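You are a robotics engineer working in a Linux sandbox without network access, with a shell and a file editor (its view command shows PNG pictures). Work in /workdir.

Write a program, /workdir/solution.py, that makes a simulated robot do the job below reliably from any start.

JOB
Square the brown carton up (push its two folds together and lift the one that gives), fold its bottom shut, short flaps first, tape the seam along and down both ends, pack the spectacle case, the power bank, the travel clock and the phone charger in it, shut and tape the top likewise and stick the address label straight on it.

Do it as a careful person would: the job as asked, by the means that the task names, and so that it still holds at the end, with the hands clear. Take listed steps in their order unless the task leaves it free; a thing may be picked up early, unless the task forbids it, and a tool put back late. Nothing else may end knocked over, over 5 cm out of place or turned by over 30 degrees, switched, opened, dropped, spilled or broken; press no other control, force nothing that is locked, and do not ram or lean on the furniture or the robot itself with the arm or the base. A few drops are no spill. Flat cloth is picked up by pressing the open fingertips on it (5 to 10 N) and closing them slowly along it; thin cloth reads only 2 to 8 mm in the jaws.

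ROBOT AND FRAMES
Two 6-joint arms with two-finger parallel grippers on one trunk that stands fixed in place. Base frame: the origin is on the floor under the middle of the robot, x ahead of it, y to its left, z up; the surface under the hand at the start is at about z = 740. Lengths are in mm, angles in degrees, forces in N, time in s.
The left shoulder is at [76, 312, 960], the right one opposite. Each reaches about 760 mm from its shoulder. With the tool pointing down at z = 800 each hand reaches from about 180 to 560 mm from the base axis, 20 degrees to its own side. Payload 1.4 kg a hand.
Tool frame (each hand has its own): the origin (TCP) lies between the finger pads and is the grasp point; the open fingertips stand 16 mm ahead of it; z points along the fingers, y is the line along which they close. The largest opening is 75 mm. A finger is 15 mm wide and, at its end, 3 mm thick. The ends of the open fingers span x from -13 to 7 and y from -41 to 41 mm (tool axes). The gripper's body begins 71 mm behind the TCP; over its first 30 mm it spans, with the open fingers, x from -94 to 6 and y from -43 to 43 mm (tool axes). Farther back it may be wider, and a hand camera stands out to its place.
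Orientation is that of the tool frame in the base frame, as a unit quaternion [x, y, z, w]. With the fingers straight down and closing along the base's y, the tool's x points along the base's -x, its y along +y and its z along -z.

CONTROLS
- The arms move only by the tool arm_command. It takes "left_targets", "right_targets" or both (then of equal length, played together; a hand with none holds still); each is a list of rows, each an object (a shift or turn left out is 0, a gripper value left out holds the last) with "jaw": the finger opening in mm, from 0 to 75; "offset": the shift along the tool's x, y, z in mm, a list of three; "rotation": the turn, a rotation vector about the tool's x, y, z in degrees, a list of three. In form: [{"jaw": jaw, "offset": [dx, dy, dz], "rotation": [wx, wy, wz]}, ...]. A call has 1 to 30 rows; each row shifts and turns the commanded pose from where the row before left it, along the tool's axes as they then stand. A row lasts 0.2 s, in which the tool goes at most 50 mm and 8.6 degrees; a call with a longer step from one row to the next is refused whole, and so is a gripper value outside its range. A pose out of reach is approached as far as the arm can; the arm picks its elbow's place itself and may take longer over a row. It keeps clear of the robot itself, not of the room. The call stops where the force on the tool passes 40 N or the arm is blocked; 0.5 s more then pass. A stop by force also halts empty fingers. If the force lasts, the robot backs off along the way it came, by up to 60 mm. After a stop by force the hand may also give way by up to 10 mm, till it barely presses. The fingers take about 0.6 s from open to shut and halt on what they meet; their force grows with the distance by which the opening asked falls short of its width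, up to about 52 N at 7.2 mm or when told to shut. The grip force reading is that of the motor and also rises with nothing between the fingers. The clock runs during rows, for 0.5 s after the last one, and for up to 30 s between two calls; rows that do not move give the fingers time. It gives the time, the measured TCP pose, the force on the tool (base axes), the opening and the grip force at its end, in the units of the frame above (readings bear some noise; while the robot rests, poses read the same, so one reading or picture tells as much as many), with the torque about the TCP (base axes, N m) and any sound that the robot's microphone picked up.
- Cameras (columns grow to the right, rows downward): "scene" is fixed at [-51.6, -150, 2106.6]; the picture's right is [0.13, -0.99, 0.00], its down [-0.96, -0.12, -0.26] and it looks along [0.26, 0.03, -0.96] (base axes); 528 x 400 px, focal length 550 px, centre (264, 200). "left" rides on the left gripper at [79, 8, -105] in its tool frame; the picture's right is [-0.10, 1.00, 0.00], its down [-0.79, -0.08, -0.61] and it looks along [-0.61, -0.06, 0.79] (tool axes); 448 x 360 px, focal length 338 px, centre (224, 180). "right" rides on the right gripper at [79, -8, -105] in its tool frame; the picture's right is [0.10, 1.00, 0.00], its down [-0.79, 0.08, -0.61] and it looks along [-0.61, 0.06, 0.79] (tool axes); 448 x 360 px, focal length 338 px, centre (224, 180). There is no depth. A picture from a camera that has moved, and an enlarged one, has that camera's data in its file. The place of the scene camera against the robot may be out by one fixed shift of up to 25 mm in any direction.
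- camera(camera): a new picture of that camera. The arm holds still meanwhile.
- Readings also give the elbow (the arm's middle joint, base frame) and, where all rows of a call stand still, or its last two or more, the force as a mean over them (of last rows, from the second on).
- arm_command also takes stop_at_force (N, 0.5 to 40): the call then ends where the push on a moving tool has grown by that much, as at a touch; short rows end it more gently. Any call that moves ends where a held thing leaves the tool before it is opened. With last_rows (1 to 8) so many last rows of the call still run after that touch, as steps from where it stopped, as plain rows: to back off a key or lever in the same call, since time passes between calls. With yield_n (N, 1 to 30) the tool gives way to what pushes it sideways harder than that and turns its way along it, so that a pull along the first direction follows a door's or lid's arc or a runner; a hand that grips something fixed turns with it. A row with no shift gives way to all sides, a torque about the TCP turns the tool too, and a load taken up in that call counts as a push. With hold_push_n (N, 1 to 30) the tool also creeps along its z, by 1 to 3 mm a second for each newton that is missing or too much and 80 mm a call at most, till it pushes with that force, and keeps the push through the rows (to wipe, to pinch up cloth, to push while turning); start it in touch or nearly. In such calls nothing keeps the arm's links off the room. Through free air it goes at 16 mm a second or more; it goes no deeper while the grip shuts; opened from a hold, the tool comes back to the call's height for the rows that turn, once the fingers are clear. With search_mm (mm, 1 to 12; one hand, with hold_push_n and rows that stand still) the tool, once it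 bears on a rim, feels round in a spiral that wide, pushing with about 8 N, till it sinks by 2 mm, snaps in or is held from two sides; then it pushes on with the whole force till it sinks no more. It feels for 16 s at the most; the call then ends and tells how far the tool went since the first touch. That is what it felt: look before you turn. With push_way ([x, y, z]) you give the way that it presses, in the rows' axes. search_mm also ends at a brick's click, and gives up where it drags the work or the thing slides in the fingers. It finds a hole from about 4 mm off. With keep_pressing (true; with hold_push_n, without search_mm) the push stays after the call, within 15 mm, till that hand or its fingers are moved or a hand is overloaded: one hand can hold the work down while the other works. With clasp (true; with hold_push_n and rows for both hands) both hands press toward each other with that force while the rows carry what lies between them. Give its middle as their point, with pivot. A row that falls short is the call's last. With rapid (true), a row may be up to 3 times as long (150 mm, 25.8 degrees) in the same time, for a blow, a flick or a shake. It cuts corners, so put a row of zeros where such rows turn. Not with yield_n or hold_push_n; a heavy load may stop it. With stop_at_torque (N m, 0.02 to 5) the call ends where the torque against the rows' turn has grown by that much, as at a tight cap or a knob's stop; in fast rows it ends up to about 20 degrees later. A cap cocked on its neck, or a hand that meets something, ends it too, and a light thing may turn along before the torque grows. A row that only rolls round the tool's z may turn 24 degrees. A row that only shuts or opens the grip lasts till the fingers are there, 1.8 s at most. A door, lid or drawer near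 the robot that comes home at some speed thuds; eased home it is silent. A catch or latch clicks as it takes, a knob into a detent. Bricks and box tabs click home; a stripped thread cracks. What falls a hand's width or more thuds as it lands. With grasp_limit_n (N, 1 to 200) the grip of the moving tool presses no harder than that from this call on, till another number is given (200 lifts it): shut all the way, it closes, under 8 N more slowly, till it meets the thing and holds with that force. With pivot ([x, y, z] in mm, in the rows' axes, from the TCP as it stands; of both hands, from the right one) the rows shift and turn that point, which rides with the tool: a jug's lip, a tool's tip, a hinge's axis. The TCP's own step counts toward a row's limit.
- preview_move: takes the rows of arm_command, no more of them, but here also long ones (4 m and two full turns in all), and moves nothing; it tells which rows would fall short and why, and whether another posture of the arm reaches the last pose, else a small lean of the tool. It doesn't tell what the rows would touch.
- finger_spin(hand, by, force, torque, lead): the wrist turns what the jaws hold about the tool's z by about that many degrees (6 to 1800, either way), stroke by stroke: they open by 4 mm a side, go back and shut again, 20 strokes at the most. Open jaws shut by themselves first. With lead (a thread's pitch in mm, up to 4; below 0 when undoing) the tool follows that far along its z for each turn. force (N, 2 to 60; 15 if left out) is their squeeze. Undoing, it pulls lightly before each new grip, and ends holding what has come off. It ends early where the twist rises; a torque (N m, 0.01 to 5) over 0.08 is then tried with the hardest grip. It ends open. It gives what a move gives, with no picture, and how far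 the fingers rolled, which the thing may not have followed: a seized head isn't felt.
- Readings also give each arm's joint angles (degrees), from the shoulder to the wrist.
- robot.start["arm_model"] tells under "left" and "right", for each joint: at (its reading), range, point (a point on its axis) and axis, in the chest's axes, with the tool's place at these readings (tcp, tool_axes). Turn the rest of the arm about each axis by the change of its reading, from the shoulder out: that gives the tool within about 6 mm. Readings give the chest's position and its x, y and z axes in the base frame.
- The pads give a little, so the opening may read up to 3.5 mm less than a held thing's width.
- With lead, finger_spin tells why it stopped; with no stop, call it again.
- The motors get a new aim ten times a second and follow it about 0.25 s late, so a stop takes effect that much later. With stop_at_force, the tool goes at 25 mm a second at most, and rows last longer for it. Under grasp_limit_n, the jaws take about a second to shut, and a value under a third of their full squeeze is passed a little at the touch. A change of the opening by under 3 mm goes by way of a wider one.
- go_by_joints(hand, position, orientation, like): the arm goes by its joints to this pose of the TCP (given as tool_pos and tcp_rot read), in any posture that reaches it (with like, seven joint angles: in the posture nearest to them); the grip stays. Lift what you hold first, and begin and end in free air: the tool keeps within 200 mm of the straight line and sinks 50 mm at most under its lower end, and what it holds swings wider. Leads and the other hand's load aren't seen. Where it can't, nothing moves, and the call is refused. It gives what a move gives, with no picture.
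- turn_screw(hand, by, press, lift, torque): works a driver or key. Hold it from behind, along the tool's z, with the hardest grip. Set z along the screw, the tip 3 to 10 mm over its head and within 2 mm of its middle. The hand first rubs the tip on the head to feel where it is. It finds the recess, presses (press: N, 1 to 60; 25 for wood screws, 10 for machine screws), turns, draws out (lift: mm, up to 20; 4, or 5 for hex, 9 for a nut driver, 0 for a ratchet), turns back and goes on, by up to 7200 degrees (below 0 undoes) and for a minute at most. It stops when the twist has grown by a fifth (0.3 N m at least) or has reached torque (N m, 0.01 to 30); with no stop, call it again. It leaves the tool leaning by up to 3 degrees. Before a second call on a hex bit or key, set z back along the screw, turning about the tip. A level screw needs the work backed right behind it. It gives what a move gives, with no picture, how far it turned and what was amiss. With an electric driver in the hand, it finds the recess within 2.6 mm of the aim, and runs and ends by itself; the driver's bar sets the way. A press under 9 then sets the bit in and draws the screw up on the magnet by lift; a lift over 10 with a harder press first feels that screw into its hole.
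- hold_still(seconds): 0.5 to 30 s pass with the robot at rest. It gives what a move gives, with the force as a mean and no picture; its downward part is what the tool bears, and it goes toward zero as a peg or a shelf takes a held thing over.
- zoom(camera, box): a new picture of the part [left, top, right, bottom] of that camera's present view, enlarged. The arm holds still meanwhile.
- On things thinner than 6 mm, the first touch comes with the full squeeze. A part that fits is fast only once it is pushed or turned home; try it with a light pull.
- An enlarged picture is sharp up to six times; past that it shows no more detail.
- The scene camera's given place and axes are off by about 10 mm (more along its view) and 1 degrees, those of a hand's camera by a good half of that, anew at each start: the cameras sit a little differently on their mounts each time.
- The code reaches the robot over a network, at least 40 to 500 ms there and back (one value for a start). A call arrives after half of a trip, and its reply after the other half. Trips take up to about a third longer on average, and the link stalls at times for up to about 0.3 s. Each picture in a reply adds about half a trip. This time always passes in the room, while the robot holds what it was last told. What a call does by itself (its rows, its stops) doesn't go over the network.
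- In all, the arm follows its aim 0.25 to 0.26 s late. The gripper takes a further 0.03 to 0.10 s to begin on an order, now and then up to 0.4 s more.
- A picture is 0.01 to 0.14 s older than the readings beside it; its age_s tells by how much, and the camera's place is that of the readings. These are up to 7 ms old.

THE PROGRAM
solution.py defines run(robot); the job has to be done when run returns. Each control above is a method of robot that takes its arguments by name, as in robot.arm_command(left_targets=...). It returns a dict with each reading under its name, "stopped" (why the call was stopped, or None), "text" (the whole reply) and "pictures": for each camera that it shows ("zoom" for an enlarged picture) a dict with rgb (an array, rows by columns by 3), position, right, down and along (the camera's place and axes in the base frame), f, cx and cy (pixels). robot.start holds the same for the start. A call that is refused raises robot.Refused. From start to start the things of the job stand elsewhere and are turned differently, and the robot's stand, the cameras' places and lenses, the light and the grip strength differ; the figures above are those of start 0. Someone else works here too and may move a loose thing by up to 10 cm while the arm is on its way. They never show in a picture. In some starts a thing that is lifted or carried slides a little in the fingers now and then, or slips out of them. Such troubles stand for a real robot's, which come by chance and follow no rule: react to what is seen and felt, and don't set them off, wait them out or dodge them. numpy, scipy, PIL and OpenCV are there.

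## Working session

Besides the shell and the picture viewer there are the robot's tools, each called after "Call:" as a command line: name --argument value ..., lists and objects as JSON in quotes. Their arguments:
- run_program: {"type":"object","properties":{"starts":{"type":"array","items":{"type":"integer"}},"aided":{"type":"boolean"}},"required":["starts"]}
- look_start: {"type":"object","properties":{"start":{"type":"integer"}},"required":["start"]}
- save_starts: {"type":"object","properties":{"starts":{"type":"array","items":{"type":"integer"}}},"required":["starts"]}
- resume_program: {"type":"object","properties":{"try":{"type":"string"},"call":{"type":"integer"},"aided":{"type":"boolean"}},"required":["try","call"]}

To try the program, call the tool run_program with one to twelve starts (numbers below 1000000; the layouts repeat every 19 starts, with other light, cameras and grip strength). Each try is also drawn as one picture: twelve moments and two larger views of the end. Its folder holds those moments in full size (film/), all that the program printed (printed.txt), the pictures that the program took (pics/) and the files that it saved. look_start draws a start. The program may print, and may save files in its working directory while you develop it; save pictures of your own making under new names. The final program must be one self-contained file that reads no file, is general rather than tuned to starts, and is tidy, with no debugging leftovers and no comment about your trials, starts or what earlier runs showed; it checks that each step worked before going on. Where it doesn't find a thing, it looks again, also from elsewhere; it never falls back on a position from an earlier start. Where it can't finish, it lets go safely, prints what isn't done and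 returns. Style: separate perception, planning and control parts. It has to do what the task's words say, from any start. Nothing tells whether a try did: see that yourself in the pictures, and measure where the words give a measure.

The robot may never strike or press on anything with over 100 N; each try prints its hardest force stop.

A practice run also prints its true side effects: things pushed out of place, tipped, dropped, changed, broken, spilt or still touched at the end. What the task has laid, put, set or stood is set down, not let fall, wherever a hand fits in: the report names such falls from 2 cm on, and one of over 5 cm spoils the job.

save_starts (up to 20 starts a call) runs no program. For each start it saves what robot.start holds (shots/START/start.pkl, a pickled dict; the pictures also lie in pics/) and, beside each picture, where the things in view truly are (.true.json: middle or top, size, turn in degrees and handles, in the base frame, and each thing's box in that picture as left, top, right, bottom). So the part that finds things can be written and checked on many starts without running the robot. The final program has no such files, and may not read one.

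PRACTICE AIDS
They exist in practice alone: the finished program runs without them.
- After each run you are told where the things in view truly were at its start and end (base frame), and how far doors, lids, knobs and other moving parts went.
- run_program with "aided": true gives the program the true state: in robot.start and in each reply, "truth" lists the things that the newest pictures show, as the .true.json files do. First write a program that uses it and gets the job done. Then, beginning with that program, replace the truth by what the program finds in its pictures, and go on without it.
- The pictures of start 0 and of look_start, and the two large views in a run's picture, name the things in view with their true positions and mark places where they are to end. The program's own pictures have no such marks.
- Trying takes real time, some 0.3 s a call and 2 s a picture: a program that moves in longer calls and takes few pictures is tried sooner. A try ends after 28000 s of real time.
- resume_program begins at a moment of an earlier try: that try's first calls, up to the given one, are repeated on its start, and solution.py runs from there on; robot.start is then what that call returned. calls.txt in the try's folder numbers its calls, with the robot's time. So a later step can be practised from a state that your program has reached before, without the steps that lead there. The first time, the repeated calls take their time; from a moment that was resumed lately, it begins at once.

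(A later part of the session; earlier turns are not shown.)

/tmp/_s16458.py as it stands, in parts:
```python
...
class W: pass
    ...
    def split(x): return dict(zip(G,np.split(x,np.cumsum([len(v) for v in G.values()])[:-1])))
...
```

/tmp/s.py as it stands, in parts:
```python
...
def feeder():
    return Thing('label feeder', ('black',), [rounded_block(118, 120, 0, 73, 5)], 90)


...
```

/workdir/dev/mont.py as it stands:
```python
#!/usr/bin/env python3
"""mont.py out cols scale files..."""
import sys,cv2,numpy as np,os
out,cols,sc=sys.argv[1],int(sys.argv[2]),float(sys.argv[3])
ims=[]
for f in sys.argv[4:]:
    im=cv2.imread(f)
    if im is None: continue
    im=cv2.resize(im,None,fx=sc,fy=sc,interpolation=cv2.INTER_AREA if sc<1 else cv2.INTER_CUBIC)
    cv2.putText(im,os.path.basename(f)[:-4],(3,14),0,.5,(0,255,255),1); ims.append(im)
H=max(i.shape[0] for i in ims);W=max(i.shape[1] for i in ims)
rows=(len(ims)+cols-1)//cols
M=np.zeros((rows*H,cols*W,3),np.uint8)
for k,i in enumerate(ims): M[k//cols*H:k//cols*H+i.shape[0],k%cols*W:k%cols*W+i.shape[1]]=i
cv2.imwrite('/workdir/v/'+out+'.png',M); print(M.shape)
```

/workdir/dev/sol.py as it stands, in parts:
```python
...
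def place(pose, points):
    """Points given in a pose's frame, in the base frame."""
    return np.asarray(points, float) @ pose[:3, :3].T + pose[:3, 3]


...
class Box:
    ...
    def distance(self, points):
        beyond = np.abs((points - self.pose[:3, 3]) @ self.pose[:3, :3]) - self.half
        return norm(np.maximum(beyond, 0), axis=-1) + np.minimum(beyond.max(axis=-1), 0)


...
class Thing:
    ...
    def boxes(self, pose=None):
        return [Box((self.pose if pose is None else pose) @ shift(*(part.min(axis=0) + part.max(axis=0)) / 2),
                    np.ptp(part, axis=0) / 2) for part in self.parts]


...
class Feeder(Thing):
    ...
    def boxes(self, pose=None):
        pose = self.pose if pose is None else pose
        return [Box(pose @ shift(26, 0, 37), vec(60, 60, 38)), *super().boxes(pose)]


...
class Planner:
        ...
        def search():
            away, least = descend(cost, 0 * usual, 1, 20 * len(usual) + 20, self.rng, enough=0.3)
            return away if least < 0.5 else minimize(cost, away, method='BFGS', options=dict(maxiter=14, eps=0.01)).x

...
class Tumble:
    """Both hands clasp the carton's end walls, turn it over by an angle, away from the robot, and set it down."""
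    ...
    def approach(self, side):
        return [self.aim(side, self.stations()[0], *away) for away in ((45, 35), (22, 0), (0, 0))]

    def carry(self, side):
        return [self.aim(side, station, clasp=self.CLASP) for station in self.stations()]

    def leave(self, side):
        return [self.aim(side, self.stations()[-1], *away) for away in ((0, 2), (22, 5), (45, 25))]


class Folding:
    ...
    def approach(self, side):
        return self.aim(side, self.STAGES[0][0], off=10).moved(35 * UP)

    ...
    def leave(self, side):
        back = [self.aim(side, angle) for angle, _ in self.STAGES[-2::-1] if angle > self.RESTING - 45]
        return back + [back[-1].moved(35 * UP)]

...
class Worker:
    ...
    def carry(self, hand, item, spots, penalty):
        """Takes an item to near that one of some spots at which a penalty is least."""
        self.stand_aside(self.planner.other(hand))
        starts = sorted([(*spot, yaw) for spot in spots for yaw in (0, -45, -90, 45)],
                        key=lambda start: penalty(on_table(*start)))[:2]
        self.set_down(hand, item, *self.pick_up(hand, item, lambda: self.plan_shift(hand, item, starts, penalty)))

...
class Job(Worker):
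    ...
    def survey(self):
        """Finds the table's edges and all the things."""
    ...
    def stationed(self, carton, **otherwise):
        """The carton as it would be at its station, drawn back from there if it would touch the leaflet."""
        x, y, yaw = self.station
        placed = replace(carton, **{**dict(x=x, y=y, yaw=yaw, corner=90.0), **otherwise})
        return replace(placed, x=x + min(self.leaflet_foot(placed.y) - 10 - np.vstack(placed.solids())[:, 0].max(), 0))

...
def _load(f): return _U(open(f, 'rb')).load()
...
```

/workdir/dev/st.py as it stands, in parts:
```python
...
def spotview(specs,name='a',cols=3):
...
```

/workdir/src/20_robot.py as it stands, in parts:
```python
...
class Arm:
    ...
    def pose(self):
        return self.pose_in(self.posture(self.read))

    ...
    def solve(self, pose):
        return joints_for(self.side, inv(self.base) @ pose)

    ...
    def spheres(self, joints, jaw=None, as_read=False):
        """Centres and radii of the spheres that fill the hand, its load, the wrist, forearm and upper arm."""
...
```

```bash
cd /workdir && cat src/50_planning.py
```

```text
# ======================================================================================================
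# PLANNING
# ======================================================================================================

def sphere_gaps(centres, radii, other_centres, other_radii):
    """The smallest gap between two sets of spheres, for each posture."""
    squares = ((centres ** 2).sum(axis=-1)[..., :, None] + (other_centres ** 2).sum(axis=-1)[..., None, :]
               - 2 * centres @ np.swapaxes(other_centres, -1, -2))
    return (np.sqrt(np.maximum(squares, 0)) - radii[:, None] - other_radii).min(axis=(-1, -2))


def wall_at(y):
    """An obstacle for all that may stand farther out to one side."""
    return [Box(shift(0, y + 200 * np.sign(y), 1000), vec(1500, 200, 900))]


class Planner:
    """Knows what stands in the room, rates postures and finds ways between them."""

    FINGERTIPS = 4      # the first spheres of a hand

    def __init__(self, arms, rng):
        self.arms, self.rng = arms, rng
        self.obstacles = {'robot': ROBOT_BODY, 'table': [Box(shift(600, 0, TABLE - 100), vec(600, 1500, 100))],
                          'left side': wall_at(560), 'right side': wall_at(-690)}

    def other(self, arm):
        return self.arms[arm is self.arms[0]]

    def room_gap(self, arm, joints, jaw=None, ignore=(), touching=()):
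        """Gap to the obstacles and to the arm itself. The fingertips and the load may meet those `touching`."""
        centres, radii = arm.spheres(joints, jaw)
        upper = len(radii) - len(UPPER_ARM_SPHERES)
        hand = upper - len(FOREARM_SPHERES) - len(WRIST_SPHERES)
        gap = sphere_gaps(centres[..., :hand, :], radii[:hand], centres[..., upper:, :], radii[upper:]) - 10
        moving = np.arange(upper + 4)
        passive = np.r_[self.FINGERTIPS:hand - len(arm.load.spheres), hand:upper + 4]
        for name, boxes in self.obstacles.items():
            if name not in ignore:
                which = passive if name in touching else moving
                for box in boxes:
                    gap = np.minimum(gap, (box.distance(centres[..., which, :]) - radii[which]).min(axis=-1))
        return gap

    def arm_gap(self, arm, joints, jaw=None, other_joints=None, other_jaw=None):
        other = self.other(arm)
        theirs = other.spheres(other.joints if other_joints is None else other_joints, other_jaw)
        return sphere_gaps(*arm.spheres(joints, jaw), *theirs) - 4

    def gap(self, arm, joints, jaw=None):
        return np.minimum(self.room_gap(arm, joints, jaw), self.arm_gap(arm, joints, jaw))

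    def guard_gap(self, commands, jaws):
        """The gap that the robot's own guard sees round the commanded arms, to its body and to one another."""
        spheres = [arm.spheres(own, jaws.get(arm), as_read=True) for arm, own in commands.items()]
        gaps = [(box.distance(centres[..., :-3, :]) - radii[:-3]).min() - 6 * (box is DECK)
                for centres, radii in spheres[:len(jaws)] for box in ROBOT_BODY]
        return min(gaps + [sphere_gaps(*one, *other).min() for one, other in combinations(spheres, 2)])

    def strain(self, paths, ignore=(), touching=(), alone=False):
        """A cost for following aims, given for one arm or for both: 0 with room to spare all round."""
        cost, joints, commands, jaws = 0.0, {}, {}, {}
        for arm, aims in paths.items():
            joints[arm] = arm.solve(np.array([aim.pose for aim in aims]))
            jaws[arm] = max(arm.width if aim.jaw is None else aim.jaw for aim in aims)
            effort = arm.effort_for(joints[arm], [aim.force for aim in aims], aims[0].at)
            commands[arm] = arm.commands_for(joints[arm], effort)
            margin = min(arm.margin(joints[arm]).min(), arm.margin(commands[arm] + arm.offsets).min() + 2)
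            gap = self.room_gap(arm, joints[arm], jaws[arm], ignore, touching).min()
            cost += max(8 - margin, 0) ** 2 / 8 + 10 * max(3 - margin, 0) + shortfall(gap, 12)
        if not alone:
            arm = next(iter(paths))
            other = self.other(arm)
            commands.setdefault(other, other.command)
            cost += shortfall(self.arm_gap(arm, joints[arm], jaws[arm], joints.get(other), jaws.get(other)).min(), 16)
        gap = self.guard_gap(commands, jaws)
        return cost + shortfall(gap, 16) + 3 * max(8 - gap, 0)

    def best(self, paths_for, settings, penalty=None, **allowances):
        """Chooses the settings of a movement, each given as name: (usual value, spread), for the least strain."""
        usual, spread = np.array(list(settings.values()), float).T

        def chosen(away):
            return dict(zip(settings, usual + away * spread))

        def cost(away):
            return ((away ** 2 + away ** 4).sum() + (penalty(**chosen(away)) if penalty else 0)
                    + self.strain(paths_for(**chosen(away)), **allowances))

        def search():
            away, least = descend(cost, 0 * usual, 1, 20 * len(usual) + 20, self.rng, enough=0.3)
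            return away if least < 0.5 else minimize(cost, away, method='BFGS', options=dict(maxiter=14, eps=0.01)).x

        away = search()
        if cost(away) > 8:
            away = min(away, search(), search(), key=cost)
        return chosen(away), cost(away)

    def look_postures(self, arm, targets, eye, spread, border=None):
        """Free postures whose hand camera is near an eye point and looks at some points, with a cost for each.

        With a border (a value of y) the arm keeps to its side of that instead of minding the other arm.
        """
        eyes = eye + spread * self.rng.normal(size=(1500, 3))
        towards = targets.mean(axis=0) - eyes
        cameras = facing(eyes, towards, self.rng.normal(size=eyes.shape)) @ rx(self.rng.uniform(-17, -6, len(eyes)))
        joints = arm.solve(cameras @ inv(arm.camera))
        good = np.flatnonzero((arm.margin(joints) > 5) & reads_well(joints) & (norm(towards, axis=1) > 200))[:150]
        centres, radii = arm.spheres(joints[good], OPEN)
        aside = (self.arm_gap(arm, joints[good], OPEN) if border is None
                 else (arm.side * (centres[..., 1] - border) - radii).min(axis=-1))
        good = good[(aside > 20) & (self.room_gap(arm, joints[good], OPEN) > 28)]
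        local = (targets - eyes[good, None]) @ cameras[good, :3, :3]
        out, down = np.abs(local[..., 0] / local[..., 2]), local[..., 1] / local[..., 2]
        past_fingers = (down < np.maximum(out - 0.5, -0.2)) | (out < 0.2) & (down < 0.33)
        unseen = 1 - (past_fingers & (out < 0.62) & (down > -0.5)).mean(axis=1)
        return joints[good], norm(eyes[good] - eye, axis=1) + 0.4 * norm(joints[good] - arm.joints, axis=1) + 200 * unseen

    def look_posture(self, arm, targets, eye, border=None):
        joints, costs = np.zeros((0, 6)), np.zeros(0)
        for spread in (35, 70, 120, 200, 200, 300):
            more = self.look_postures(arm, np.atleast_2d(targets), eye, spread, border)
            joints, costs = np.vstack([joints, more[0]]), np.r_[costs, more[1]]
            if len(joints) >= (10 if spread < 200 else 1):
                return joints[costs.argmin()]
        raise Setback(f'the {arm.name} camera has no place to look from')

    def varied_look_postures(self, arm, target, count):
        """Postures that look at a target and differ as much as can be, in a short round trip."""
        pool = np.vstack([self.look_postures(arm, target + 40 * self.rng.normal(size=(1, 3)),
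                                             vec(300, 200 * arm.side, 1050), 130, -40)[0] for _ in range(8)])
        chosen = [arm.joints]
        for _ in range(count):
            chosen.append(pool[cdist(pool, chosen).min(axis=1).argmax()])
        tour = [chosen.pop(0)]
        while chosen:
            tour.append(chosen.pop(cdist(tour[-1:], chosen).argmin()))
        return tour[1:]

    def way_out(self, arm):
        """A straight shift of the tool, upward if it can be, that takes the arm away from what it is close to."""
        ways = unit(np.vstack([UP, -arm.pose[:3, 2], UP + self.rng.normal(size=(80, 3))]))
        joints = arm.solve(np.array([[shift(*reach * way) @ arm.pose for reach in (8, 20, 40, 65)] for way in ways]))
        gaps = np.minimum([self.room_gap(arm, joints), self.arm_gap(arm, joints)], 25)
        merits = gaps.sum(axis=(0, 2)) + 40 * ways[:, 2] + 20 * np.minimum(arm.margin(joints).min(axis=1) - 3, 0)
        return 65 * ways[merits.argmax()]

    def free_together(self, goals, jaw):
        """Whether both arms can go straight to their goals at the same time."""
        shares = np.linspace(0, 1, 40)[:, None]
        (arm, own), (other, theirs) = [(arm, arm.joints + shares * (goal - arm.joints)) for arm, goal in goals.items()]
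        gaps = (self.room_gap(arm, own, jaw), self.room_gap(other, theirs, jaw), self.arm_gap(arm, own, jaw, theirs, jaw))
        return all(gap.min() > min(20, gap[0] - 1, gap[-1] - 1) for gap in gaps)

    def route(self, arm, goal, jaw=None):
        """Postures to pass on the way to a goal, by a road map whose links are tested as they are needed."""
        ends = np.array([arm.joints, goal])
        end_gaps = self.gap(arm, ends, jaw)
        if end_gaps[1] < -12 or arm.margin(goal) < -5:
            raise Setback(f'the {arm.name} arm cannot take the pose that is needed')

        def free(joints, wanted):
            needed = np.minimum(wanted, (end_gaps - 2 + wanted / 60 * cdist(joints, ends)).min(axis=1))
            return self.gap(arm, joints, jaw) > needed

        for count, spread, wanted in ((0, 0, 22), (60, 20, 22), *[(120, 35, 15)] * 2, *[(200, 25, 8), (250, 50, 4)] * 2):
            shares = np.clip(self.rng.uniform(-0.3, 1.3, (count, 1)), 0, 1)
            scatter = spread * self.rng.random((count, 1)) * self.rng.normal(size=(count, 6))
            nodes = ends[0] + shares * (ends[1] - ends[0]) + scatter
            nodes = np.vstack([ends, nodes[(arm.margin(nodes) > 3) & free(nodes, wanted)] if count else nodes])
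            lengths = cdist(nodes, nodes) ** 1.1 + 15
            tested = set()
            for _ in range(1 + 2 * count):
                _, before = dijkstra(lengths, indices=1, return_predecessors=True)
                if before[0] < 0:
                    break
                way = [0]
                while way[-1] != 1:
                    way.append(before[way[-1]])
                for a, b in zip(way, way[1:]):
                    steps = int(norm(nodes[a] - nodes[b]) / 3) + 2
                    if (a, b) not in tested and not free(np.linspace(nodes[a], nodes[b], steps), wanted).all():
                        lengths[a, b] = lengths[b, a] = 0
                        break
                    tested.add((a, b))
                else:
                    return list(nodes[way[1:]])
        raise Setback(f'the {arm.name} arm finds no free way')
```

```bash
cd /workdir && grep -n "address label" runs/107_start47/log.txt | cut -c1-220 | head -8; grep -n "address label" runs/107_start50/log.txt | cut -c1-220 | head; tail -15 runs/107_start47/printed.txt | cut -c1-300; sed -n '/^class Feeder/,/^class Carton/p' src/30_things.py
```

```text
54:# 78 spot address label 0.8 508,121/-0 err -1.7,1.5/-0.1
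732:# 582 spot address label 0.0 none
735:# 585 spot address label 0.1 532,133/0 err 205.9,-51.0/4.2
738:# 588 spot address label 0.0 532,133/0 err 186.1,-37.6/8.0
741:# 591 spot address label 0.2 644,116/90 err 334.7,-46.0/74.2
756:# 619 spot address label 0.2 628,114/-90 err 500.4,-122.0/-66.2
773:# 649 spot address label 0.6 642,68/-24 err 473.0,-124.9/-4.2
789:# 662 spot address label 0.3 653,78/-51 err 215.9,-85.0/-13.1
54:# 78 spot address label 0.6 636,50/89 err -24.3,-20.2/89.5
863:# 694 spot address label 0.7 638,61/90 err -22.4,-9.2/89.9
1@50 2@79 3@100 4@117 5@146 6@159 7@190 8@208 9@276 10@289 11@302 12@349 13@393 14@438 15@484 16@503 17@524 18@578 <650 stopped in row 10 (left hand): the force on the tool passed > <669 the left arm cannot take the pose that is needed [from: l0J6> <772 not found: address label> FAIL 18 taking the l
real 2833 cpu 192
class Feeder(Thing):
    """The label feeder, known by the white label that lies on it. Its frame is under the middle of the label."""

    LABEL = vec(114, 76, 75)    # the label's length and width, and its height over the table
    SET_IN, SIDES = ('black',), (1,)

    def __init__(self):
        super().__init__('address label', ('white', 'grey'), self.label_at(self.LABEL[2]).parts)

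    @classmethod
    def label_at(cls, height):
        """The label by itself, lying flat at a height over the table."""
        return Thing('label', ('white', 'grey'), [rounded_block(*cls.LABEL[:2], height - 0.5, height, 2)])

    def boxes(self, pose=None):
        pose = self.pose if pose is None else pose
        return [Box(pose @ shift(26, 0, 37), vec(60, 60, 38)), *super().boxes(pose)]


class Gun(Thing):
    """The tape gun, which lies on its side. Its frame is under the roller, with x from the handle to the roller."""

    SIDES = (-1,)
    MIDDLE = 29.0       # the height of its middle plane as it lies
    ROLLER, ROLLER_RADIUS = vec(1, 4, MIDDLE), 12.0
    JAW = 56.0
    ROLL = (-106, 60)
    WEIGHT, MASS_CENTRE = 3.7, (-125, 48, MIDDLE)
    SPHERES = vec(0, 0, MIDDLE, 0) + ([(0, 0, z, 13) for z in (-15, 0, 15)] + [(-35, 15, 0, 26), (-160, 65, -20, 15)]
                                      + [(-106 + 27 * cos(a), 60 + 27 * sin(a), 0, 32) for a in range(0, 360, 60)]
                                      + [(x, 30, 0, 17) for x in range(-170, -296, -22)])

    def __init__(self):
        hub = rounded_block(74, 74, 55, 56, 37, centre=self.ROLL)
        handle = place(shift(-230, 29.5) @ rz(2.2), rounded_block(130, 24, 13, 45, 5, 4))
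        super().__init__('tape gun', ('red',), [hub, handle], 360)
        self.width, self.jaw = 24.0, self.JAW

    def spheres(self):
        return self.SPHERES

    def boxes(self, pose=None):
        pose = self.pose if pose is None else pose
        roll = [Box(pose @ shift(*self.ROLL, 28) @ rz(angle), vec(52, 22, 28)) for angle in range(0, 180, 45)]
        return roll + [Box(pose @ shift(-25, 10, 28), vec(38, 23, 28)), super().boxes(pose)[1]]


LENGTH, WIDTH, CARD = 220.0, 150.0, 3.4         # inside the carton, and the thickness of its card
LONG_WALL, SHORT_WALL, FLAP, TUBE = 101.0, 93.0, 75.0, 252.0
NEAR, FAR, LEFT, RIGHT = range(4)
UPRIGHT, AJAR, SHUT = (0, 0, 0, 0), (55, 55, 88, 88), (90, 90, 90, 90)      # the flaps' angles


@dataclass
class Carton:
```

```bash
cd /workdir && cat dev/harness.py | head -120 | cut -c1-240
```

```text
# ---- development harness (not part of the final file) ----
import os, pickle, time, sys, traceback, hashlib, json, io
np.set_printoptions(precision=1, suppress=True, linewidth=200)
cv2.setNumThreads(1)
CFG = __CFG__
class _H: n = 0; truth = {}; log = None; last = None; t0 = time.time(); k = 0
def _f(a): return '%.1f' % a if isinstance(a, (float, np.floating)) else '{' + ' '.join(f'{k}={_f(v)}' for k, v in a.items()) + '}' if isinstance(a, dict) else str(a)
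def leads(tracks, batch, reply):
    m = re.search(r'in row (\d+)', reply['stopped'] or ''); row = batch[int(m[1]) - 1 if m else -1]; o = []
    for h in tracks:
        d = apart(h.tool(row[h][0]), h.tool(h.read))
        if d[0] > 95 or m: o += ['lead', h.name[0], '%.0f/%.0f' % d, np.round(row[h][0] - h.read).astype(int)]
    return o
def dbg(*a, echo=False):
    if not a: return
    print('#', _H.n, *map(_f, a), file=_H.log, flush=True)
    if echo: print('<%d %s>' % (_H.n, str(a[1])[:60]), end=' ')
class _P(pickle.Pickler):
    def persistent_id(s, o):
        if isinstance(o, _Spy): return '@robot'
        if callable(o) and 'patch.<locals>' in getattr(o, '__qualname__', ''): return '@robot'
        if isinstance(o, type) and globals().get(o.__name__) is o and o.__module__ == __name__: return o.__name__
class _U(pickle.Unpickler):
    def persistent_load(s, k): return getattr(_H, 'spy', None) if k == '@robot' else globals()[k]
def _dump(o, f):
    with open(f, 'wb') as g: _P(g).dump(o)
def _load(f): return _U(open(f, 'rb')).load()
def keep(name, data):
    _H.k += 1; _dump((data, _H.truth), f'k_{_H.n:04d}_{name}.pkl')
def _key(r): return hashlib.md5(repr([round(r['clock'], 0) * 0, r['left_joint angles'], r['right_joint angles']]).encode()).hexdigest()[:12]
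def T(name): return _H.truth.get(name)
def tr(*names):
    o = []
    for k, t in _H.truth.items():
        if 'now' in t and abs(t['now']) > 2.5 and not names: o.append(''.join(w[0] for w in k.split()) + ':%.0f' % t['now'] + '?' * (t['n'] < _H.n))
        if k in names or (k == 'brown carton' and not names): o.append('%s %d,%d,%d y%d t%d' % (k[-6:], *t['centre'], t['yaw'], t['tilt']) + '?' * (t['n'] < _H.n))
    return ' '.join(sorted(o))
def vs_truth(th, pose):
    t = T(th.name) or T('red ' + th.name)
    if pose is None: return 'none'
    p = place(pose, (-141.5, 51, 0) if 'gun' in th.name else (0, 0, 0))[:2]; o = '%.0f,%.0f/%.0f' % (*p, heading(pose))
    return o + (' err %.1f,%.1f/%.1f' % (*(p - t['centre'][:2]), wrap(heading(pose) - t['yaw'] - 90 * ('gun' not in th.name), th.symmetry)) if t else '')
def carton_vs_truth(c):
    o = '%.0f,%.0f/%.1f c%.1f f%s' % (c.x, c.y, c.yaw, c.corner, np.round(c.flaps).astype(int)); t = T('brown carton')
    if not t: return o
    e = min((c.wall(k)[0][:3, 3] - t['centre'] for k in (0, 1)), key=norm)
    return o + ' err %s | %s' % (e, tr())
class _Spy:
    def __init__(s, r): s._r = r; s.start = r.start; s.Refused = r.Refused; s._see(r.start)
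    def _see(s, r):
        for t in r.get('truth') or []: _H.truth[t['name'].replace('brown carton ', '')] = dict(t, n=_H.n)
        if 'left_tool_pos' in r: _H.last = r
    def __getattr__(s, name):
        def call(**kw):
            try: r = getattr(s._r, name)(**kw)
            except s.Refused as e: dbg('REFUSED', name, e); raise
            _H.n += 1; s._see(r)
            ex = ' | '.join(l for l in r['text'].split('\n') if not l.startswith(('left_', 'right_', 'chest', 'clock', 'left joints', 'right joints', 'stops so far')))
            if name not in ('camera', 'zoom', 'preview_move'): print(_H.n, name[:3], ' '.join(f"{h[0]}{np.round(r[h+'_tool_pos']).astype(int).tolist()} w{r[h+'_width']:.0f}".replace(', ', ',') for h in ('left', 'right') if h + '_targets' in
            return r
        return call
def run(robot):
    _H.log = open('log.txt', 'w'); _H.spy = spy = _Spy(robot); first = 0
    if robot.start['clock'] > 0:
        f = CFG.get('state') or f'/workdir/states/{_key(robot.start)}.pkl'
        job, first, _H.n, _H.truth = _load(f); spy._see(robot.start); job.driver._take(robot.start); first = CFG.get('first', first)
    else: job = Job(spy)
    if 'patch' in globals(): patch(job)
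    for k, (name, step) in list(enumerate(job.steps()))[first:CFG.get('stop')]:
        dbg('STEP', k, name)
        try: job.attempt(step, CFG.get('tries', 3))
        except Exception as e:
            dbg(traceback.format_exc()); print('FAIL', k, name, _H.n, repr(e)[:200]); break
        job.driver.wait(0.5)
        _dump((job, k + 1, _H.n, _H.truth), f'/workdir/states/{_key(_H.last)}.pkl'); _dump((job, k + 1, _H.n, _H.truth), f'state_{k + 1}.pkl')
        print(f'{k + 1}@{_H.n}', end=' '); dbg('DONE', k, 'clock', _H.last['clock'], 'real', time.time() - _H.t0, 'cpu', time.process_time())
    print('real', round(time.time() - _H.t0), 'cpu', round(time.process_time()))
def explain(P, paths, ignore=(), touching=(), alone=False):
    o = []; J = {}; W = {}
    for arm, aims in paths.items():
        J[arm] = q = arm.solve(np.array([a.pose for a in aims])); W[arm] = w = max(arm.width if a.jaw is None else a.jaw for a in aims)
        l = q + arm.effort_for(q, [a.force for a in aims], aims[0].at) / STIFFNESS
        for tag, z in (('', q), ('*', l)):
            m = np.minimum(z - arm.offsets - JOINT_RANGE[0], JOINT_RANGE[1] - z + arm.offsets); i, j = np.unravel_index(m.argmin(), m.shape)
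            if m.min() < 5 and (not tag or np.abs(l - q)[i].max() > 1): o.append(f'{arm.name[0]}{i}{tag}J{j + 1}={z[i, j]:.0f}')
        for n in P.obstacles:
            if n in ignore: continue
            g = P.room_gap(arm, l if n == 'robot' else q, w, set(P.obstacles) - {n}, touching)
            if g.min() < 7:
                c, r = arm.spheres(q[g.argmin()], w); s = np.abs(np.min([b.distance(c) - r for b in P.obstacles[n]], 0) - g.min()).argmin()
                o.append(f'{arm.name[0]}{g.argmin()}s{s}:{n[-7:]}={g.min():.0f}')
    if not alone:
        a = next(iter(paths)); b = P.other(a); g = P.arm_gap(a, J[a], W[a], J.get(b), W.get(b))
        if g.min() < 8: o.append(f'arms{g.argmin()}={g.min():.0f}')
    C = {a: a.commands_for(J[a], a.effort_for(J[a], [m.force for m in paths[a]], paths[a][0].at)) for a in paths}
    for a in paths:
        c, r = a.spheres(C[a], W[a], as_read=True)
        for k, b in enumerate(ROBOT_BODY):
            g = b.distance(c[..., :-3, :]) - r[:-3]; i, j = np.unravel_index(g.argmin(), g.shape)
            if g.min() < 16: o.append(f'G{k}{a.name[0]}{i}s{j - len(r)}={g.min():.0f}')
    if len(C) == 2:
        g = sphere_gaps(*[x for a in C for x in a.spheres(C[a], W[a], as_read=True)])
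        if g.min() < 12: o.append(f'Garms{g.argmin()}={g.min():.0f}')
    return ' '.join(o)
class _C(float): pass
_best = Planner.best
def _best2(P, paths_for, settings, penalty=None, **k):
    ch, c = _best(P, paths_for, settings, penalty, **k); c = _C(c); c.why = explain(P, paths_for(**ch), **k) + (' pen%.1f' % penalty(**ch) if penalty else ''); return ch, c
Planner.best = _best2
_f0 = _f
def _f(a): return '%.1f %s' % (a, a.why) if isinstance(a, _C) else _f0(a)
def snap(job, name):
    job.driver.wait(0.5); _dump((job, 0, _H.n, _H.truth), f'/workdir/states/{name}.pkl'); print(name, '@', _H.n)
def zoom_at(job, camera, point, half, name):
    p = job.driver.robot.camera(camera=camera)['pictures'][camera]; d = np.array(point) - p['position']; z = d @ p['along']
    u, v, h = p['cx'] + p['f'] * (d @ p['right']) / z, p['cy'] + p['f'] * (d @ p['down']) / z, p['f'] * half / z
    H, W = np.shape(p['rgb'])[:2]; box = [int(max(u - h, 0)), int(max(v - .8 * h, 0)), int(min(u + h, W)), int(min(v + .8 * h, H))]
    cv2.imwrite(f'z_{name}.png', np.array(job.driver.robot.zoom(camera=camera, box=box)['pictures']['zoom']['rgb'], np.uint8)[..., ::-1])
_route = Planner.route
```

```bash
cd /workdir && dev/py <<'EOF'
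import glob,re
for run in ('107_start47',):
    last=None
    for f in sorted(glob.glob(f'runs/{run}/k_*.pkl')):
        d,t=sol._load(f)
        l=t.get('address label')
        if l:
            s=(np.round(l['centre']).tolist(), round(l['yaw']), round(l['tilt']))
            if s!=last: print(f[-22:], s, l['n'])
            last=s
        if int(re.search(r'k_(\d+)',f)[1])>590: break
d,t=sol._load('runs/107_start50/k_0694_spot.pkl')
print(t['address label'])
spotview([('107_start50',694)])
EOF
cat dev/py | head -60
```

```text
tart47/k_0078_spot.pkl ([510.0, 120.0, 815.0], -90, 0) 78
rt47/k_0301_carton.pkl ([157.0, 147.0, 1078.0], 43, 55) 301
tart47/k_0306_spot.pkl ([132.0, 242.0, 912.0], 37, 24) 306
tart47/k_0310_spot.pkl ([147.0, 250.0, 880.0], 65, 54) 310
tart47/k_0322_spot.pkl ([244.0, 494.0, 1070.0], -23, 26) 322
rt47/k_0348_carton.pkl ([204.0, 237.0, 1076.0], 16, 60) 348
tart47/k_0353_spot.pkl ([244.0, 388.0, 884.0], 21, 21) 353
tart47/k_0359_spot.pkl ([243.0, 385.0, 813.0], 21, 21) 359
tart47/k_0371_spot.pkl ([245.0, 494.0, 1070.0], -25, 26) 371
tart47/k_0376_spot.pkl ([244.0, 494.0, 1070.0], -25, 26) 376
rt47/k_0392_carton.pkl ([252.0, 194.0, 1065.0], 1, 55) 392
tart47/k_0397_spot.pkl ([322.0, 327.0, 883.0], 0, 21) 397
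tart47/k_0403_spot.pkl ([326.0, 324.0, 813.0], 0, 22) 403
tart47/k_0416_spot.pkl ([245.0, 494.0, 1069.0], -27, 26) 416
tart47/k_0420_spot.pkl ([245.0, 494.0, 1070.0], -27, 26) 420
rt47/k_0437_carton.pkl ([228.0, 189.0, 1085.0], 4, 56) 437
tart47/k_0442_spot.pkl ([385.0, 201.0, 882.0], 87, 22) 442
tart47/k_0449_spot.pkl ([395.0, 201.0, 817.0], 86, 22) 449
tart47/k_0461_spot.pkl ([249.0, 494.0, 1070.0], -28, 25) 461
tart47/k_0468_spot.pkl ([248.0, 494.0, 1070.0], -28, 25) 468
rt47/k_0483_carton.pkl ([243.0, 202.0, 1049.0], 7, 58) 483
rt47/k_0502_carton.pkl ([240.0, 199.0, 1084.0], 8, 55) 502
rt47/k_0523_carton.pkl ([253.0, 11.0, 1218.0], -160, 32) 523
rt47/k_0532_carton.pkl ([489.0, 34.0, 890.0], -103, 46) 532
tart47/k_0536_spot.pkl ([489.0, 34.0, 889.0], -102, 46) 536
tart47/k_0541_spot.pkl ([489.0, 35.0, 889.0], -102, 47) 541
rt47/k_0577_carton.pkl ([257.0, 205.0, 1055.0], 2, 50) 577
tart47/k_0582_spot.pkl ([345.0, 227.0, 1015.0], 58, 36) 582
tart47/k_0585_spot.pkl ([326.0, 184.0, 1137.0], 86, 33) 585
tart47/k_0588_spot.pkl ([346.0, 171.0, 1113.0], 82, 36) 588
tart47/k_0591_spot.pkl ([309.0, 162.0, 1153.0], 106, 26) 591
{'name': 'address label', 'centre': [660.0, 70.0, 815.0], 'size': [76.0, 114.0, 0.0], 'yaw': -90.0, 'tilt': 0, 'foot_top_z': [814.0, 816.0], 'n': 694}
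#!/bin/bash
# py < script : runs a script with the development helpers
cd /workdir; (echo "import sys; sys.path.insert(0,'/workdir/dev'); from st import *"; cat) > /tmp/_s$$.py; python3 /tmp/_s$$.py "$@"
```

View /workdir/v/a.png

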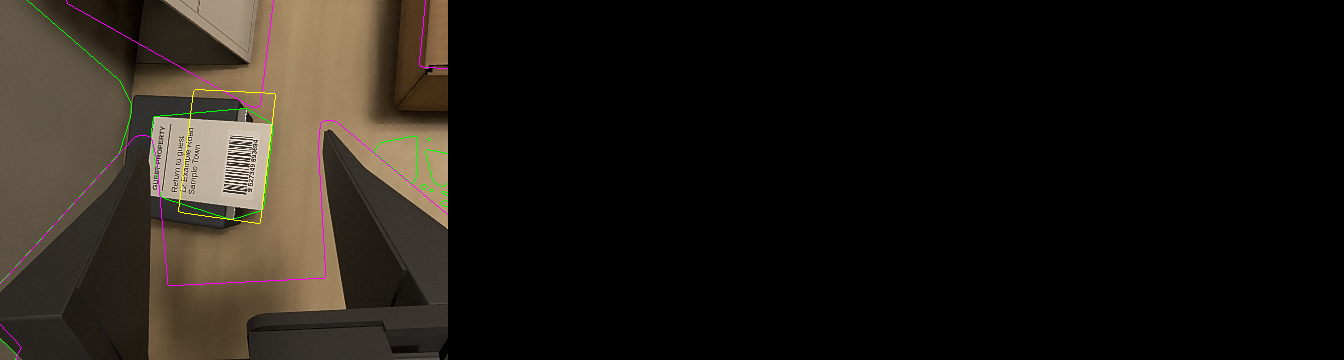

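```bash
cd /workdir && dev/py <<'EOF'
import glob,re
for f in sorted(glob.glob(f'runs/107_start47/k_0[12]*.pkl')):
    d,t=sol._load(f)
    l=t.get('address label')
    print(f[-16:-4], l['n'], end='; ')
EOF
echo; dev/s 107 47 275 302 200; sed -n '/^class Tumble/,/^class Folding/p' src/55_movements.py
```

```text
/k_0103_spot 103; /k_0108_spot 108; _0121_carton 121; _0145_carton 145; _0158_carton 158; _0172_carton 172; _0189_carton 189; _0207_carton 207; _0220_carton 220; _0228_carton 228; /k_0232_spot 232; /k_0239_spot 239; _0275_carton 275; _0288_carton 288; 
# 275 carton 0.94 402,-129/1.6 c89.2 f[90 90 90 90] err [-0.4 -0. 0. ] | 
# 275 taped 1.00
276 hol 
# 276 DONE 8 clock 668.2 real 838.3 cpu 53.7
# 276 STEP 9 laying the carton down
# 276 tumble {middle=-24.0 skew=2.0 short_by=2.7 x=1.8 z=-2.8 turning_x=7.2 yaw=-0.8} 0.3 pen0.0
277 arm l[397,40,883] w62 r[400,-303,895] w62 
278 arm l[394,40,890] w62 r[397,-306,893] w62 
279 arm l[395,-5,887] w62 r[399,-258,889] w62 
# 279 span 233.5 [ 0.1 1.7 -1.1] [-0.3 -1. 0. ] 
280 arm l[401,4,846] w62 r[395,-252,837] w62 
# 280 turned 233.7 [ 1.8 1.5 -0.1] [ 1.5 -1.3 0.5] 
281 arm l[403,4,830] w62 r[396,-251,822] w62 
# 281 down 233.2 [0.1 1.5 4.9] [-1.2 -0.9 5.9] 
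282 arm l[405,52,848] w62 r[399,-301,840] w62 
283 arm l[299,92,1109] w75 
284 arm r[274,-310,1081] w75 
285 arm r[263,-312,1102] w75 
286 arm l[299,92,1110] w75 r[263,-311,1102] w75 
# 288 carton 0.94 402,-123/1.2 c91.3 f[0 0 0 0] err [-2.3 2. 0.1] | 
289 hol 
# 289 DONE 9 clock 707.8 real 887.2 cpu 55.6
# 289 STEP 10 standing it on its bottom
# 289 tumble {middle=-23.4 skew=8.7 short_by=-4.3 x=-7.9 z=1.4 turning_x=-0.1 yaw=0.8} 1.9 pen0.0
290 arm r[386,-299,848] w62 
291 arm l[386,47,846] w62 
292 arm l[387,0,847] w62 r[391,-253,844] w62 
# 292 span 233.3 [-0.3 0.5 0.9] [ 2.9 -1.9 -1.3] 
293 arm l[400,5,830] w62 r[397,-250,821] w62 
# 293 turned 233.5 [ 1.8 3. -0.6] [-1.3 0.1 -0.9] 
294 arm l[406,5,814] w62 r[402,-250,806] w62 
# 294 down 233.3 [1.7 2.2 3.8] [-1.6 -0.4 4.9] 
295 arm l[403,48,836] w62 r[405,-299,827] w62 
296 arm l[274,81,1094] w75 
297 arm r[293,-314,1085] w75 
298 arm r[291,-311,1091] w75 
299 arm l[274,82,1094] w75 r[290,-310,1090] w75 
# 301 carton 0.95 401,-122/1.6 c90.8 f[0 0 0 0] err [-1.7 0.8 1.9] | 
302 hol 
# 302 DONE 10 clock 757.2 real 957.4 cpu 62.2
# 302 STEP 11 packing the spectacle case
# 302 packing spectacle case {yaw=1.3} 1.0 
class Tumble:
    """Both hands clasp the carton's end walls, turn it over by an angle, away from the robot, and set it down."""

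    JAW, CLASP, SPAN = 62.0, 7.0, LENGTH + 14
    TILTS = {1: 57.0, -1: 53.0}         # any steeper, and the hands' bodies would meet the walls
    SETTINGS = dict(middle=(-20, 20), skew=(0, 12), short_by=(0, 9), x=(0, 12), z=(0, 12), turning_x=(0, 25))

    def __init__(self, before, after, angle, middle, skew, short_by, x, z, turning_x):
        self.before, self.after, self.angle, self.turning_x = before, after, angle, turning_x
        self.sweep = max(angle - abs(short_by), 0)      # the carton tips the rest of the way as it is set down
        self.first = {side: middle + side * skew - self.sweep / 2 for side in self.TILTS}
        self.spot = x, z
        self.corners = place(inv(shift(*before.pose[:3, 3]) @ rz(before.yaw)), np.vstack(before.solids()))
        self.edge = self.corners[place(ry(45), self.corners)[:, 2].argmin()]

    def frame(self, station):
        """The level frame in the carton's middle, placed as if the carton rolled home over its lower edge."""
        x, y, yaw, angle, lift = station
        ahead = (place(ry(self.angle), self.edge) - place(ry(max(angle, self.angle - 30)), self.edge))[0]
        return on_table(x, y, yaw) @ shift(ahead * (angle > 0), 0, lift - place(ry(angle), self.corners)[:, 2].min())

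    def aim(self, side, station, out=0.0, up=0.0, clasp=0.0):
        angle = station[3]
        point = place(ry(angle), (self.spot[0], side * (LENGTH / 2 + CARD + 2 + out), self.spot[1])) + up * UP
        attitude = ry(self.first[side] + min(angle, self.sweep)) @ rx(-side * self.TILTS[side]) @ rz(-90) @ DOWN
        return tip_aim(self.frame(station), point, attitude, self.JAW, (0, -side * clasp, 0.08 * clasp))

    def stations(self):
        """Place, angle turned and height over the table, from the clasp to the setting down."""
        a, b = self.before, self.after
        turning = [(b.x + self.turning_x * min(3 - 3 * share, 1), b.y, a.yaw + share * (b.yaw - a.yaw), share * self.sweep, 22)
                   for share in np.linspace(0.1, 1, 6)]
        return [(a.x, a.y, a.yaw, 0, 0), (a.x, a.y, a.yaw, 0, 28), *turning,
                (b.x, b.y, b.yaw, self.sweep, 14), (b.x, b.y, b.yaw, self.sweep, 0), (b.x, b.y, b.yaw, self.angle, -1)]

    def swept(self):
        """The places that the carton's corners pass as it turns, and those as it is set down."""
        places = [place(self.frame(station) @ ry(station[3]), self.corners) for station in self.stations()]
        return np.vstack(places[2:-4]), np.vstack(places[-4:])

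    def approach(self, side):
        return [self.aim(side, self.stations()[0], *away) for away in ((45, 35), (22, 0), (0, 0))]

    def carry(self, side):
        return [self.aim(side, station, clasp=self.CLASP) for station in self.stations()]

    def leave(self, side):
        return [self.aim(side, self.stations()[-1], *away) for away in ((0, 2), (22, 5), (45, 25))]


class Folding:
```

```bash
cd /workdir && sed -n '/^def find_thing/,/^def find_carton/p' src/45_finding.py; sed -n '1,/^class TableTop/p' src/45_finding.py | tail -60; dev/py <<'EOF'
import glob
seen={}
for d in sorted(glob.glob('runs/10[4-7]_start*')):
    s=int(d.split('start')[1]); f=sorted(glob.glob(d+'/k_*survey.pkl'))
    if not f or s%19 in seen: continue
    _,t=sol._load(f[0]); l=t['address label']; seen[s%19]=(l['centre'][:2],l['yaw'])
print(sorted(seen.items()))
EOF
```

```text
def find_thing(thing, views, behind=(), where=None, doubt=30):
    """The pose of a thing and how well it matches. `where` tells the places at which it may be, and `doubt` how
    far its pose as known so far may be out if it has not been moved."""
    silhouettes = [Silhouette(view, thing.colours, behind) for view in views]
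    main = thing.parts[0]
    spots = np.vstack([silhouette.blobs(TABLE + main[:, 2].mean(), np.ptp(main, axis=0)[:2].prod())
                       for silhouette in silhouettes])
    spots = [spot for number, spot in enumerate(spots)
             if (where is None or where(spot)) and not (norm(spots[:number] - spot, axis=1) < 8).any()]

    def pose_for(values):
        return on_table(*values) @ shift(*-main.mean(axis=0)[:2])

    def solids_for(values):
        return thing.solids(pose_for(values))

    def seeing(values):
        return [one for one in silhouettes if max(one.view.shows(part).mean() for part in solids_for(values)) > 0.25]

    def fitted(start, spread):
        values = fit_outline(seeing(start), solids_for, start, (spread,) * 3)
        quality = match_quality(seeing(start), solids_for(values))
        return values, quality * (setting_quality(seeing(start), solids_for(values), thing.SET_IN) if thing.SET_IN else 1)

    matches = [(None, 0.0)]
    known = None if thing.pose is None else vec(*thing.solids()[0].mean(axis=0)[:2], heading(thing.pose))
    if known is not None and seeing(known):
        values, quality = fitted(known, doubt)
        matches.append((pose_for(values), quality * (1.2 if abs(values[2] - known[2]) < 15 else 1)))
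    nearly_square = thing.size[0] < 1.3 * thing.size[1] and thing.symmetry > 90
    for spot in spots:
        witnesses = seeing((*spot, 0))
        start = max((vec(*spot, yaw) for yaw in range(-thing.symmetry // 2, thing.symmetry // 2, 10)),
                    key=lambda values: sum(one.overlap(solids_for(values)) for one in witnesses))
        for turned in filter(seeing, [start, start + (0, 0, 90)][:1 + nearly_square]):
            values, quality = fitted(turned, 30)
            if all(any((view.covered([part]) & ~view.hidden).sum() > 300 for view in views) for part in solids_for(values)):
                matches.append((pose_for(values), quality))
    return max(matches, key=lambda match: match[1])


def find_carton(expected, views, loose=(), roam=60):
    if known is not None and seeing(known):
        values, quality = fitted(known, doubt)
        matches.append((pose_for(values), quality * (1.2 if abs(values[2] - known[2]) < 15 else 1)))
    nearly_square = thing.size[0] < 1.3 * thing.size[1] and thing.symmetry > 90
    for spot in spots:
        witnesses = seeing((*spot, 0))
        start = max((vec(*spot, yaw) for yaw in range(-thing.symmetry // 2, thing.symmetry // 2, 10)),
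                    key=lambda values: sum(one.overlap(solids_for(values)) for one in witnesses))
        for turned in filter(seeing, [start, start + (0, 0, 90)][:1 + nearly_square]):
            values, quality = fitted(turned, 30)
            if all(any((view.covered([part]) & ~view.hidden).sum() > 300 for view in views) for part in solids_for(values)):
                matches.append((pose_for(values), quality))
    return max(matches, key=lambda match: match[1])


def find_carton(expected, views, loose=(), roam=60):
    """The carton near where it is expected, and how well it matches. `loose` gives the spread of further values:
    the angle between its walls, then those of its flaps."""
    silhouettes = [Silhouette(view, ('card', 'orange')) for view in views]
    start = vec(expected.x, expected.y, expected.yaw, expected.corner, *expected.flaps)

    def carton_for(values):
        x, y, yaw, corner, *flaps = np.r_[values, start[len(values):]]
        return replace(expected, x=x, y=y, yaw=yaw, corner=corner, flaps=tuple(flaps))

    shape = carton_for((0, 0, 0)).solids()

    def mismatch(values):
        solids = [place(shift(*values[:2]) @ rz(values[2]), corners) for corners in shape]
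        return -sum(silhouette.overlap(solids) for silhouette in silhouettes)

    rough, _ = descend(mismatch, start[:3], vec(roam, roam, roam / 5), 250, np.random.default_rng(0))
    results = []
    for first in (start[:3], rough):
        values = fit_outline(silhouettes, lambda values: carton_for(values).solids(),
                             np.r_[first, start[3:3 + len(loose)]], (30, 30, 10, *loose), (14, 10, 7, 5, 3, 2, 1.5, 1.5))
        results.append((carton_for(values), outline_quality(silhouettes, carton_for(values).solids())))
    return max(results, key=lambda result: result[1])


def taped_share(views, carton):
    """The share of the seam in view that is yellower than the card beside it."""
    points = place(carton.top, [[(x, y, 0) for x in (-7, 7, -48, 48)] for y in np.linspace(-0.45, 0.45, 20) * LENGTH])
    seen, taped = np.zeros(len(points), bool), np.zeros(len(points), bool)
    for view in views:
        tint = tints(sampled(cv2.blur(view.rgb, (3, 3)), view.pixels(points)))
        yellow, shown = tint[..., 0] - tint[..., 1], view.shows(points).all(axis=1)
        seen |= shown
        taped |= shown & (yellow[:, :2].max(axis=1) - yellow[:, 2:].mean(axis=1) > 0.2)
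    return taped.sum() / max(seen.sum(), 1)


def seen_share(views, corners, colours):
    """The largest share of a solid's picture that one of the views shows in certain colours."""
    colours = (*colours, *TINGED.get(colours[0], ()))
    parts = [(view, view.covered([corners])) for view in views]
    return max((filled(view.coloured(colours) & part) & ~view.hidden).sum() / (part.sum() + 100) for view, part in parts)


class TableTop:
[(0, ([530.0, 94.0], -96.0)), (1, ([610.0, 20.0], -90.0)), (2, ([510.0, 120.0], -90.0)), (3, ([683.0, 41.0], -95.0)), (4, ([589.0, 67.0], -86.0)), (5, ([606.0, 150.0], -81.0)), (6, ([610.0, 120.0], -90.0)), (7, ([510.0, 70.0], -90.0)), (8, ([510.0, 120.0], -90.0)), (9, ([510.0, 120.0], -90.0)), (10, ([521.0, 60.0], -94.0)), (11, ([510.0, 137.0], -122.0)), (12, ([660.0, 70.0], -90.0)), (13, ([608.0, 130.0], -71.0)), (15, ([510.0, 20.0], -90.0)), (16, ([510.0, 70.0], -90.0)), (17, ([550.0, 33.0], -80.0)), (18, ([535.0, 215.0], -94.0))]
```

```bash
cd /workdir && ls runs/107_start47/film | head -20; sed -n '/^FINGER\|^HAND_SPH\|^WRIST_SPH/,+6p' src/20_robot.py | head -60; sed -n '/def spheres/,/return/p' src/20_robot.py
```

```text
00_0s.png
01_50s.png
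02_99s.png
03_159s.png
04_256s.png
05_405s.png
06_568s.png
07_761s.png
08_940s.png
09_1165s.png
10_1435s.png
11_1760s.png
WRIST_SPHERES = np.array([(0, 5, 0, 41), (40, 0, 55, 33), (WRIST_LINK, 0, 62, 39)], float)


@dataclass
class Load:
    """What a hand carries, in the tool frame."""
    spheres: np.ndarray = field(default_factory=lambda: np.zeros((0, 4)))
    def spheres(self, joints, jaw=None, as_read=False):
        """Centres and radii of the spheres that fill the hand, its load, the wrist, forearm and upper arm."""
        frames = link_frames(self.side, joints)
        hand = np.vstack([hand_spheres(self.side, self.width if jaw is None else jaw), self.load.spheres])
        parts = ((frames[6], hand), (frames[3], WRIST_SPHERES), (frames[2], FOREARM_SPHERES),
                 (frames[1], UPPER_ARM_SPHERES))
        centres = [own[:, :3] @ np.swapaxes(frame[..., :3, :3], -1, -2) + frame[..., None, :3, 3]
                   for frame, own in parts]
        return (np.concatenate(centres, axis=-2) + (0 if as_read else self.base[:3, 3]),
```

```bash
cd /workdir && sed -n '/^def hand_spheres/,/^WRIST/p' src/20_robot.py; dev/py <<'EOF'
job,_,n,t=sol._load('runs/107_start47/state_11.pkl')
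l=t['address label']; print(l)
L=job.left
print('label in tool', sol.place(np.linalg.inv(L.pose), l['centre']))
job,_,n,t=sol._load('runs/107_start47/state_10.pkl')
print(job.carton, job.feeder.pose[:3,3])
way=sol.Tumble(job.carton, job.stationed(job.carton, lying=False, y=job.turning_y, yaw=job.station[2]+0.8), 90, middle=-23.4, skew=8.7, short_by=-4.3, x=-7.9, z=1.4, turning_x=-0.1)
L=job.left
lab=job.feeder.boxes()[1]; print(lab.pose[:3,3], lab.half)
for a in way.approach(1)+way.carry(1)+way.leave(1):
    q=L.solve(a.pose); c,r=L.spheres(q,62); g=lab.distance(c)-r; i=g.argmin()
    print(a.pose[:3,3], '%.0f'%g[i], i, sol.place(np.linalg.inv(a.pose), c[i]), r[i], 'label in tool', sol.place(np.linalg.inv(a.pose), (510,120,815)))
EOF
python3 dev/mont.py a 2 1 runs/107_start47/film/07_761s.png runs/107_start47/film/08_940s.png
```

```text
def hand_spheres(side, jaw):
    """Spheres (x, y, z, radius) in the tool frame that fill the hand, from the fingertips back."""
    fingers = [(x, sign * (jaw / 2 + out), z, radius) for x, z, out, radius
               in ((2, 11, 1, 5), (-3, -2, 1, 9), (-6, -18, 2, 13), (-25, -28, 3, 13), (-8, -48, 7, 17),
                   (-42, -49, 6, 18), (-82, -52, 9, 17)) for sign in (-1, 1)]
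    body = [(x, y, -69, 17) for x in (-78, -44, -10) for y in (-27, 0, 27)]
    wrist = [(-44, 0, -100, 31), (-44, 0, -130, 31), (-44, 0, -166, 38)]
    camera = [(0, 0, -115, 15), (35, 0, -115, 15), (79, 8 * side, -112, 26)]
    return np.array(fingers + body + wrist + camera, float)


UPPER_ARM_SPHERES = np.array([(0, 0, z, 40) for z in np.linspace(UPPER_ARM, 0, 7)])
FOREARM_SPHERES = np.array([(x, -11, FOREARM_RISE + 9, radius) for x, radius
                            in zip(np.linspace(24, FOREARM, 7), (57, 48, 40, 35, 35, 40, 48))])
WRIST_SPHERES = np.array([(0, 5, 0, 41), (40, 0, 55, 33), (WRIST_LINK, 0, 62, 39)], float)
{'name': 'address label', 'centre': [157.0, 147.0, 1078.0], 'size': [76.0, 114.0, 0.0], 'yaw': 43.0, 'tilt': 55, 'foot_top_z': [1025.0, 1131.0], 'n': 302}
label in tool [ -2.2 120.3 -58.6]
Carton(x=np.float64(401.77908992499357), y=np.float64(-122.72785122341071), yaw=np.float64(1.1525704534048162), corner=np.float64(91.30215461304363), flaps=(np.float64(0.0), np.float64(0.0), np.float64(0.0), np.float64(0.0)), lying=True, other_end_shut=True) [508.3 121.5 740. ]
[508.3 121.5 814.8] [57.  38.   0.2]
[381.6  49.6 860.4] 59 28 [  79.    8. -112.] 26.0 label in tool [149.1  31.3  16. ]
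[382.1  26.6 825.4] 39 28 [  79.    8. -112.] 26.0 label in tool [145.9  60.9 -13.5]
[382.5   4.6 825.4] 38 28 [  79.    8. -112.] 26.0 label in tool [157.9  60.9 -31.9]
[382.5   4.6 825.4] 38 28 [  79.    8. -112.] 26.0 label in tool [157.9  60.9 -31.9]
[382.5   4.6 853.4] 50 28 [  79.    8. -112.] 26.0 label in tool [170.5  37.3 -23.7]
[343.8   4.5 856.9] 85 28 [  79.    8. -112.] 26.0 label in tool [190.7  79.1  -9.4]
[346.4   4.4 868.7] 87 28 [  79.    8. -112.] 26.0 label in tool [175.4 109.1 -18.9]
[349.9   4.3 872.8] 85 28 [  79.    8. -112.] 26.0 label in tool [149.1 137.4 -35.4]
[354.    4.3 868.8] 80 28 [  79.    8. -112.] 26.0 label in tool [111.6 157.  -59.3]
[373.    4.8 857.2] 58 28 [  79.    8. -112.] 26.0 label in tool [ 68.4 146.9 -86.8]
[395.9   5.7 838.8] 32 28 [  79.    8. -112.] 26.0 label in tool [  30.4  115.8 -111. ]
[395.9   5.7 830.8] 31 28 [  79.    8. -112.] 26.0 label in tool [  24.5  112.  -114.9]
[395.9   5.7 816.8] 23 22 [-10.  27. -69.] 17.0 label in tool [  14.1  105.4 -121.6]
[400.8   5.9 810. ] 16 22 [-10.  27. -69.] 17.0 label in tool [  11.    97.9 -123.6]
[400.8   5.9 812. ] 18 22 [-10.  27. -69.] 17.0 label in tool [  12.5   98.8 -122.6]
[399.9  27.9 815. ] 4 9 [ -8.  38. -48.] 17.0 label in tool [   2.7  100.3 -102.7]
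[399.   50.8 835. ] 14 9 [ -8.  38. -48.] 17.0 label in tool [  5.  109.7 -73.9]
(400, 1280, 3)
```

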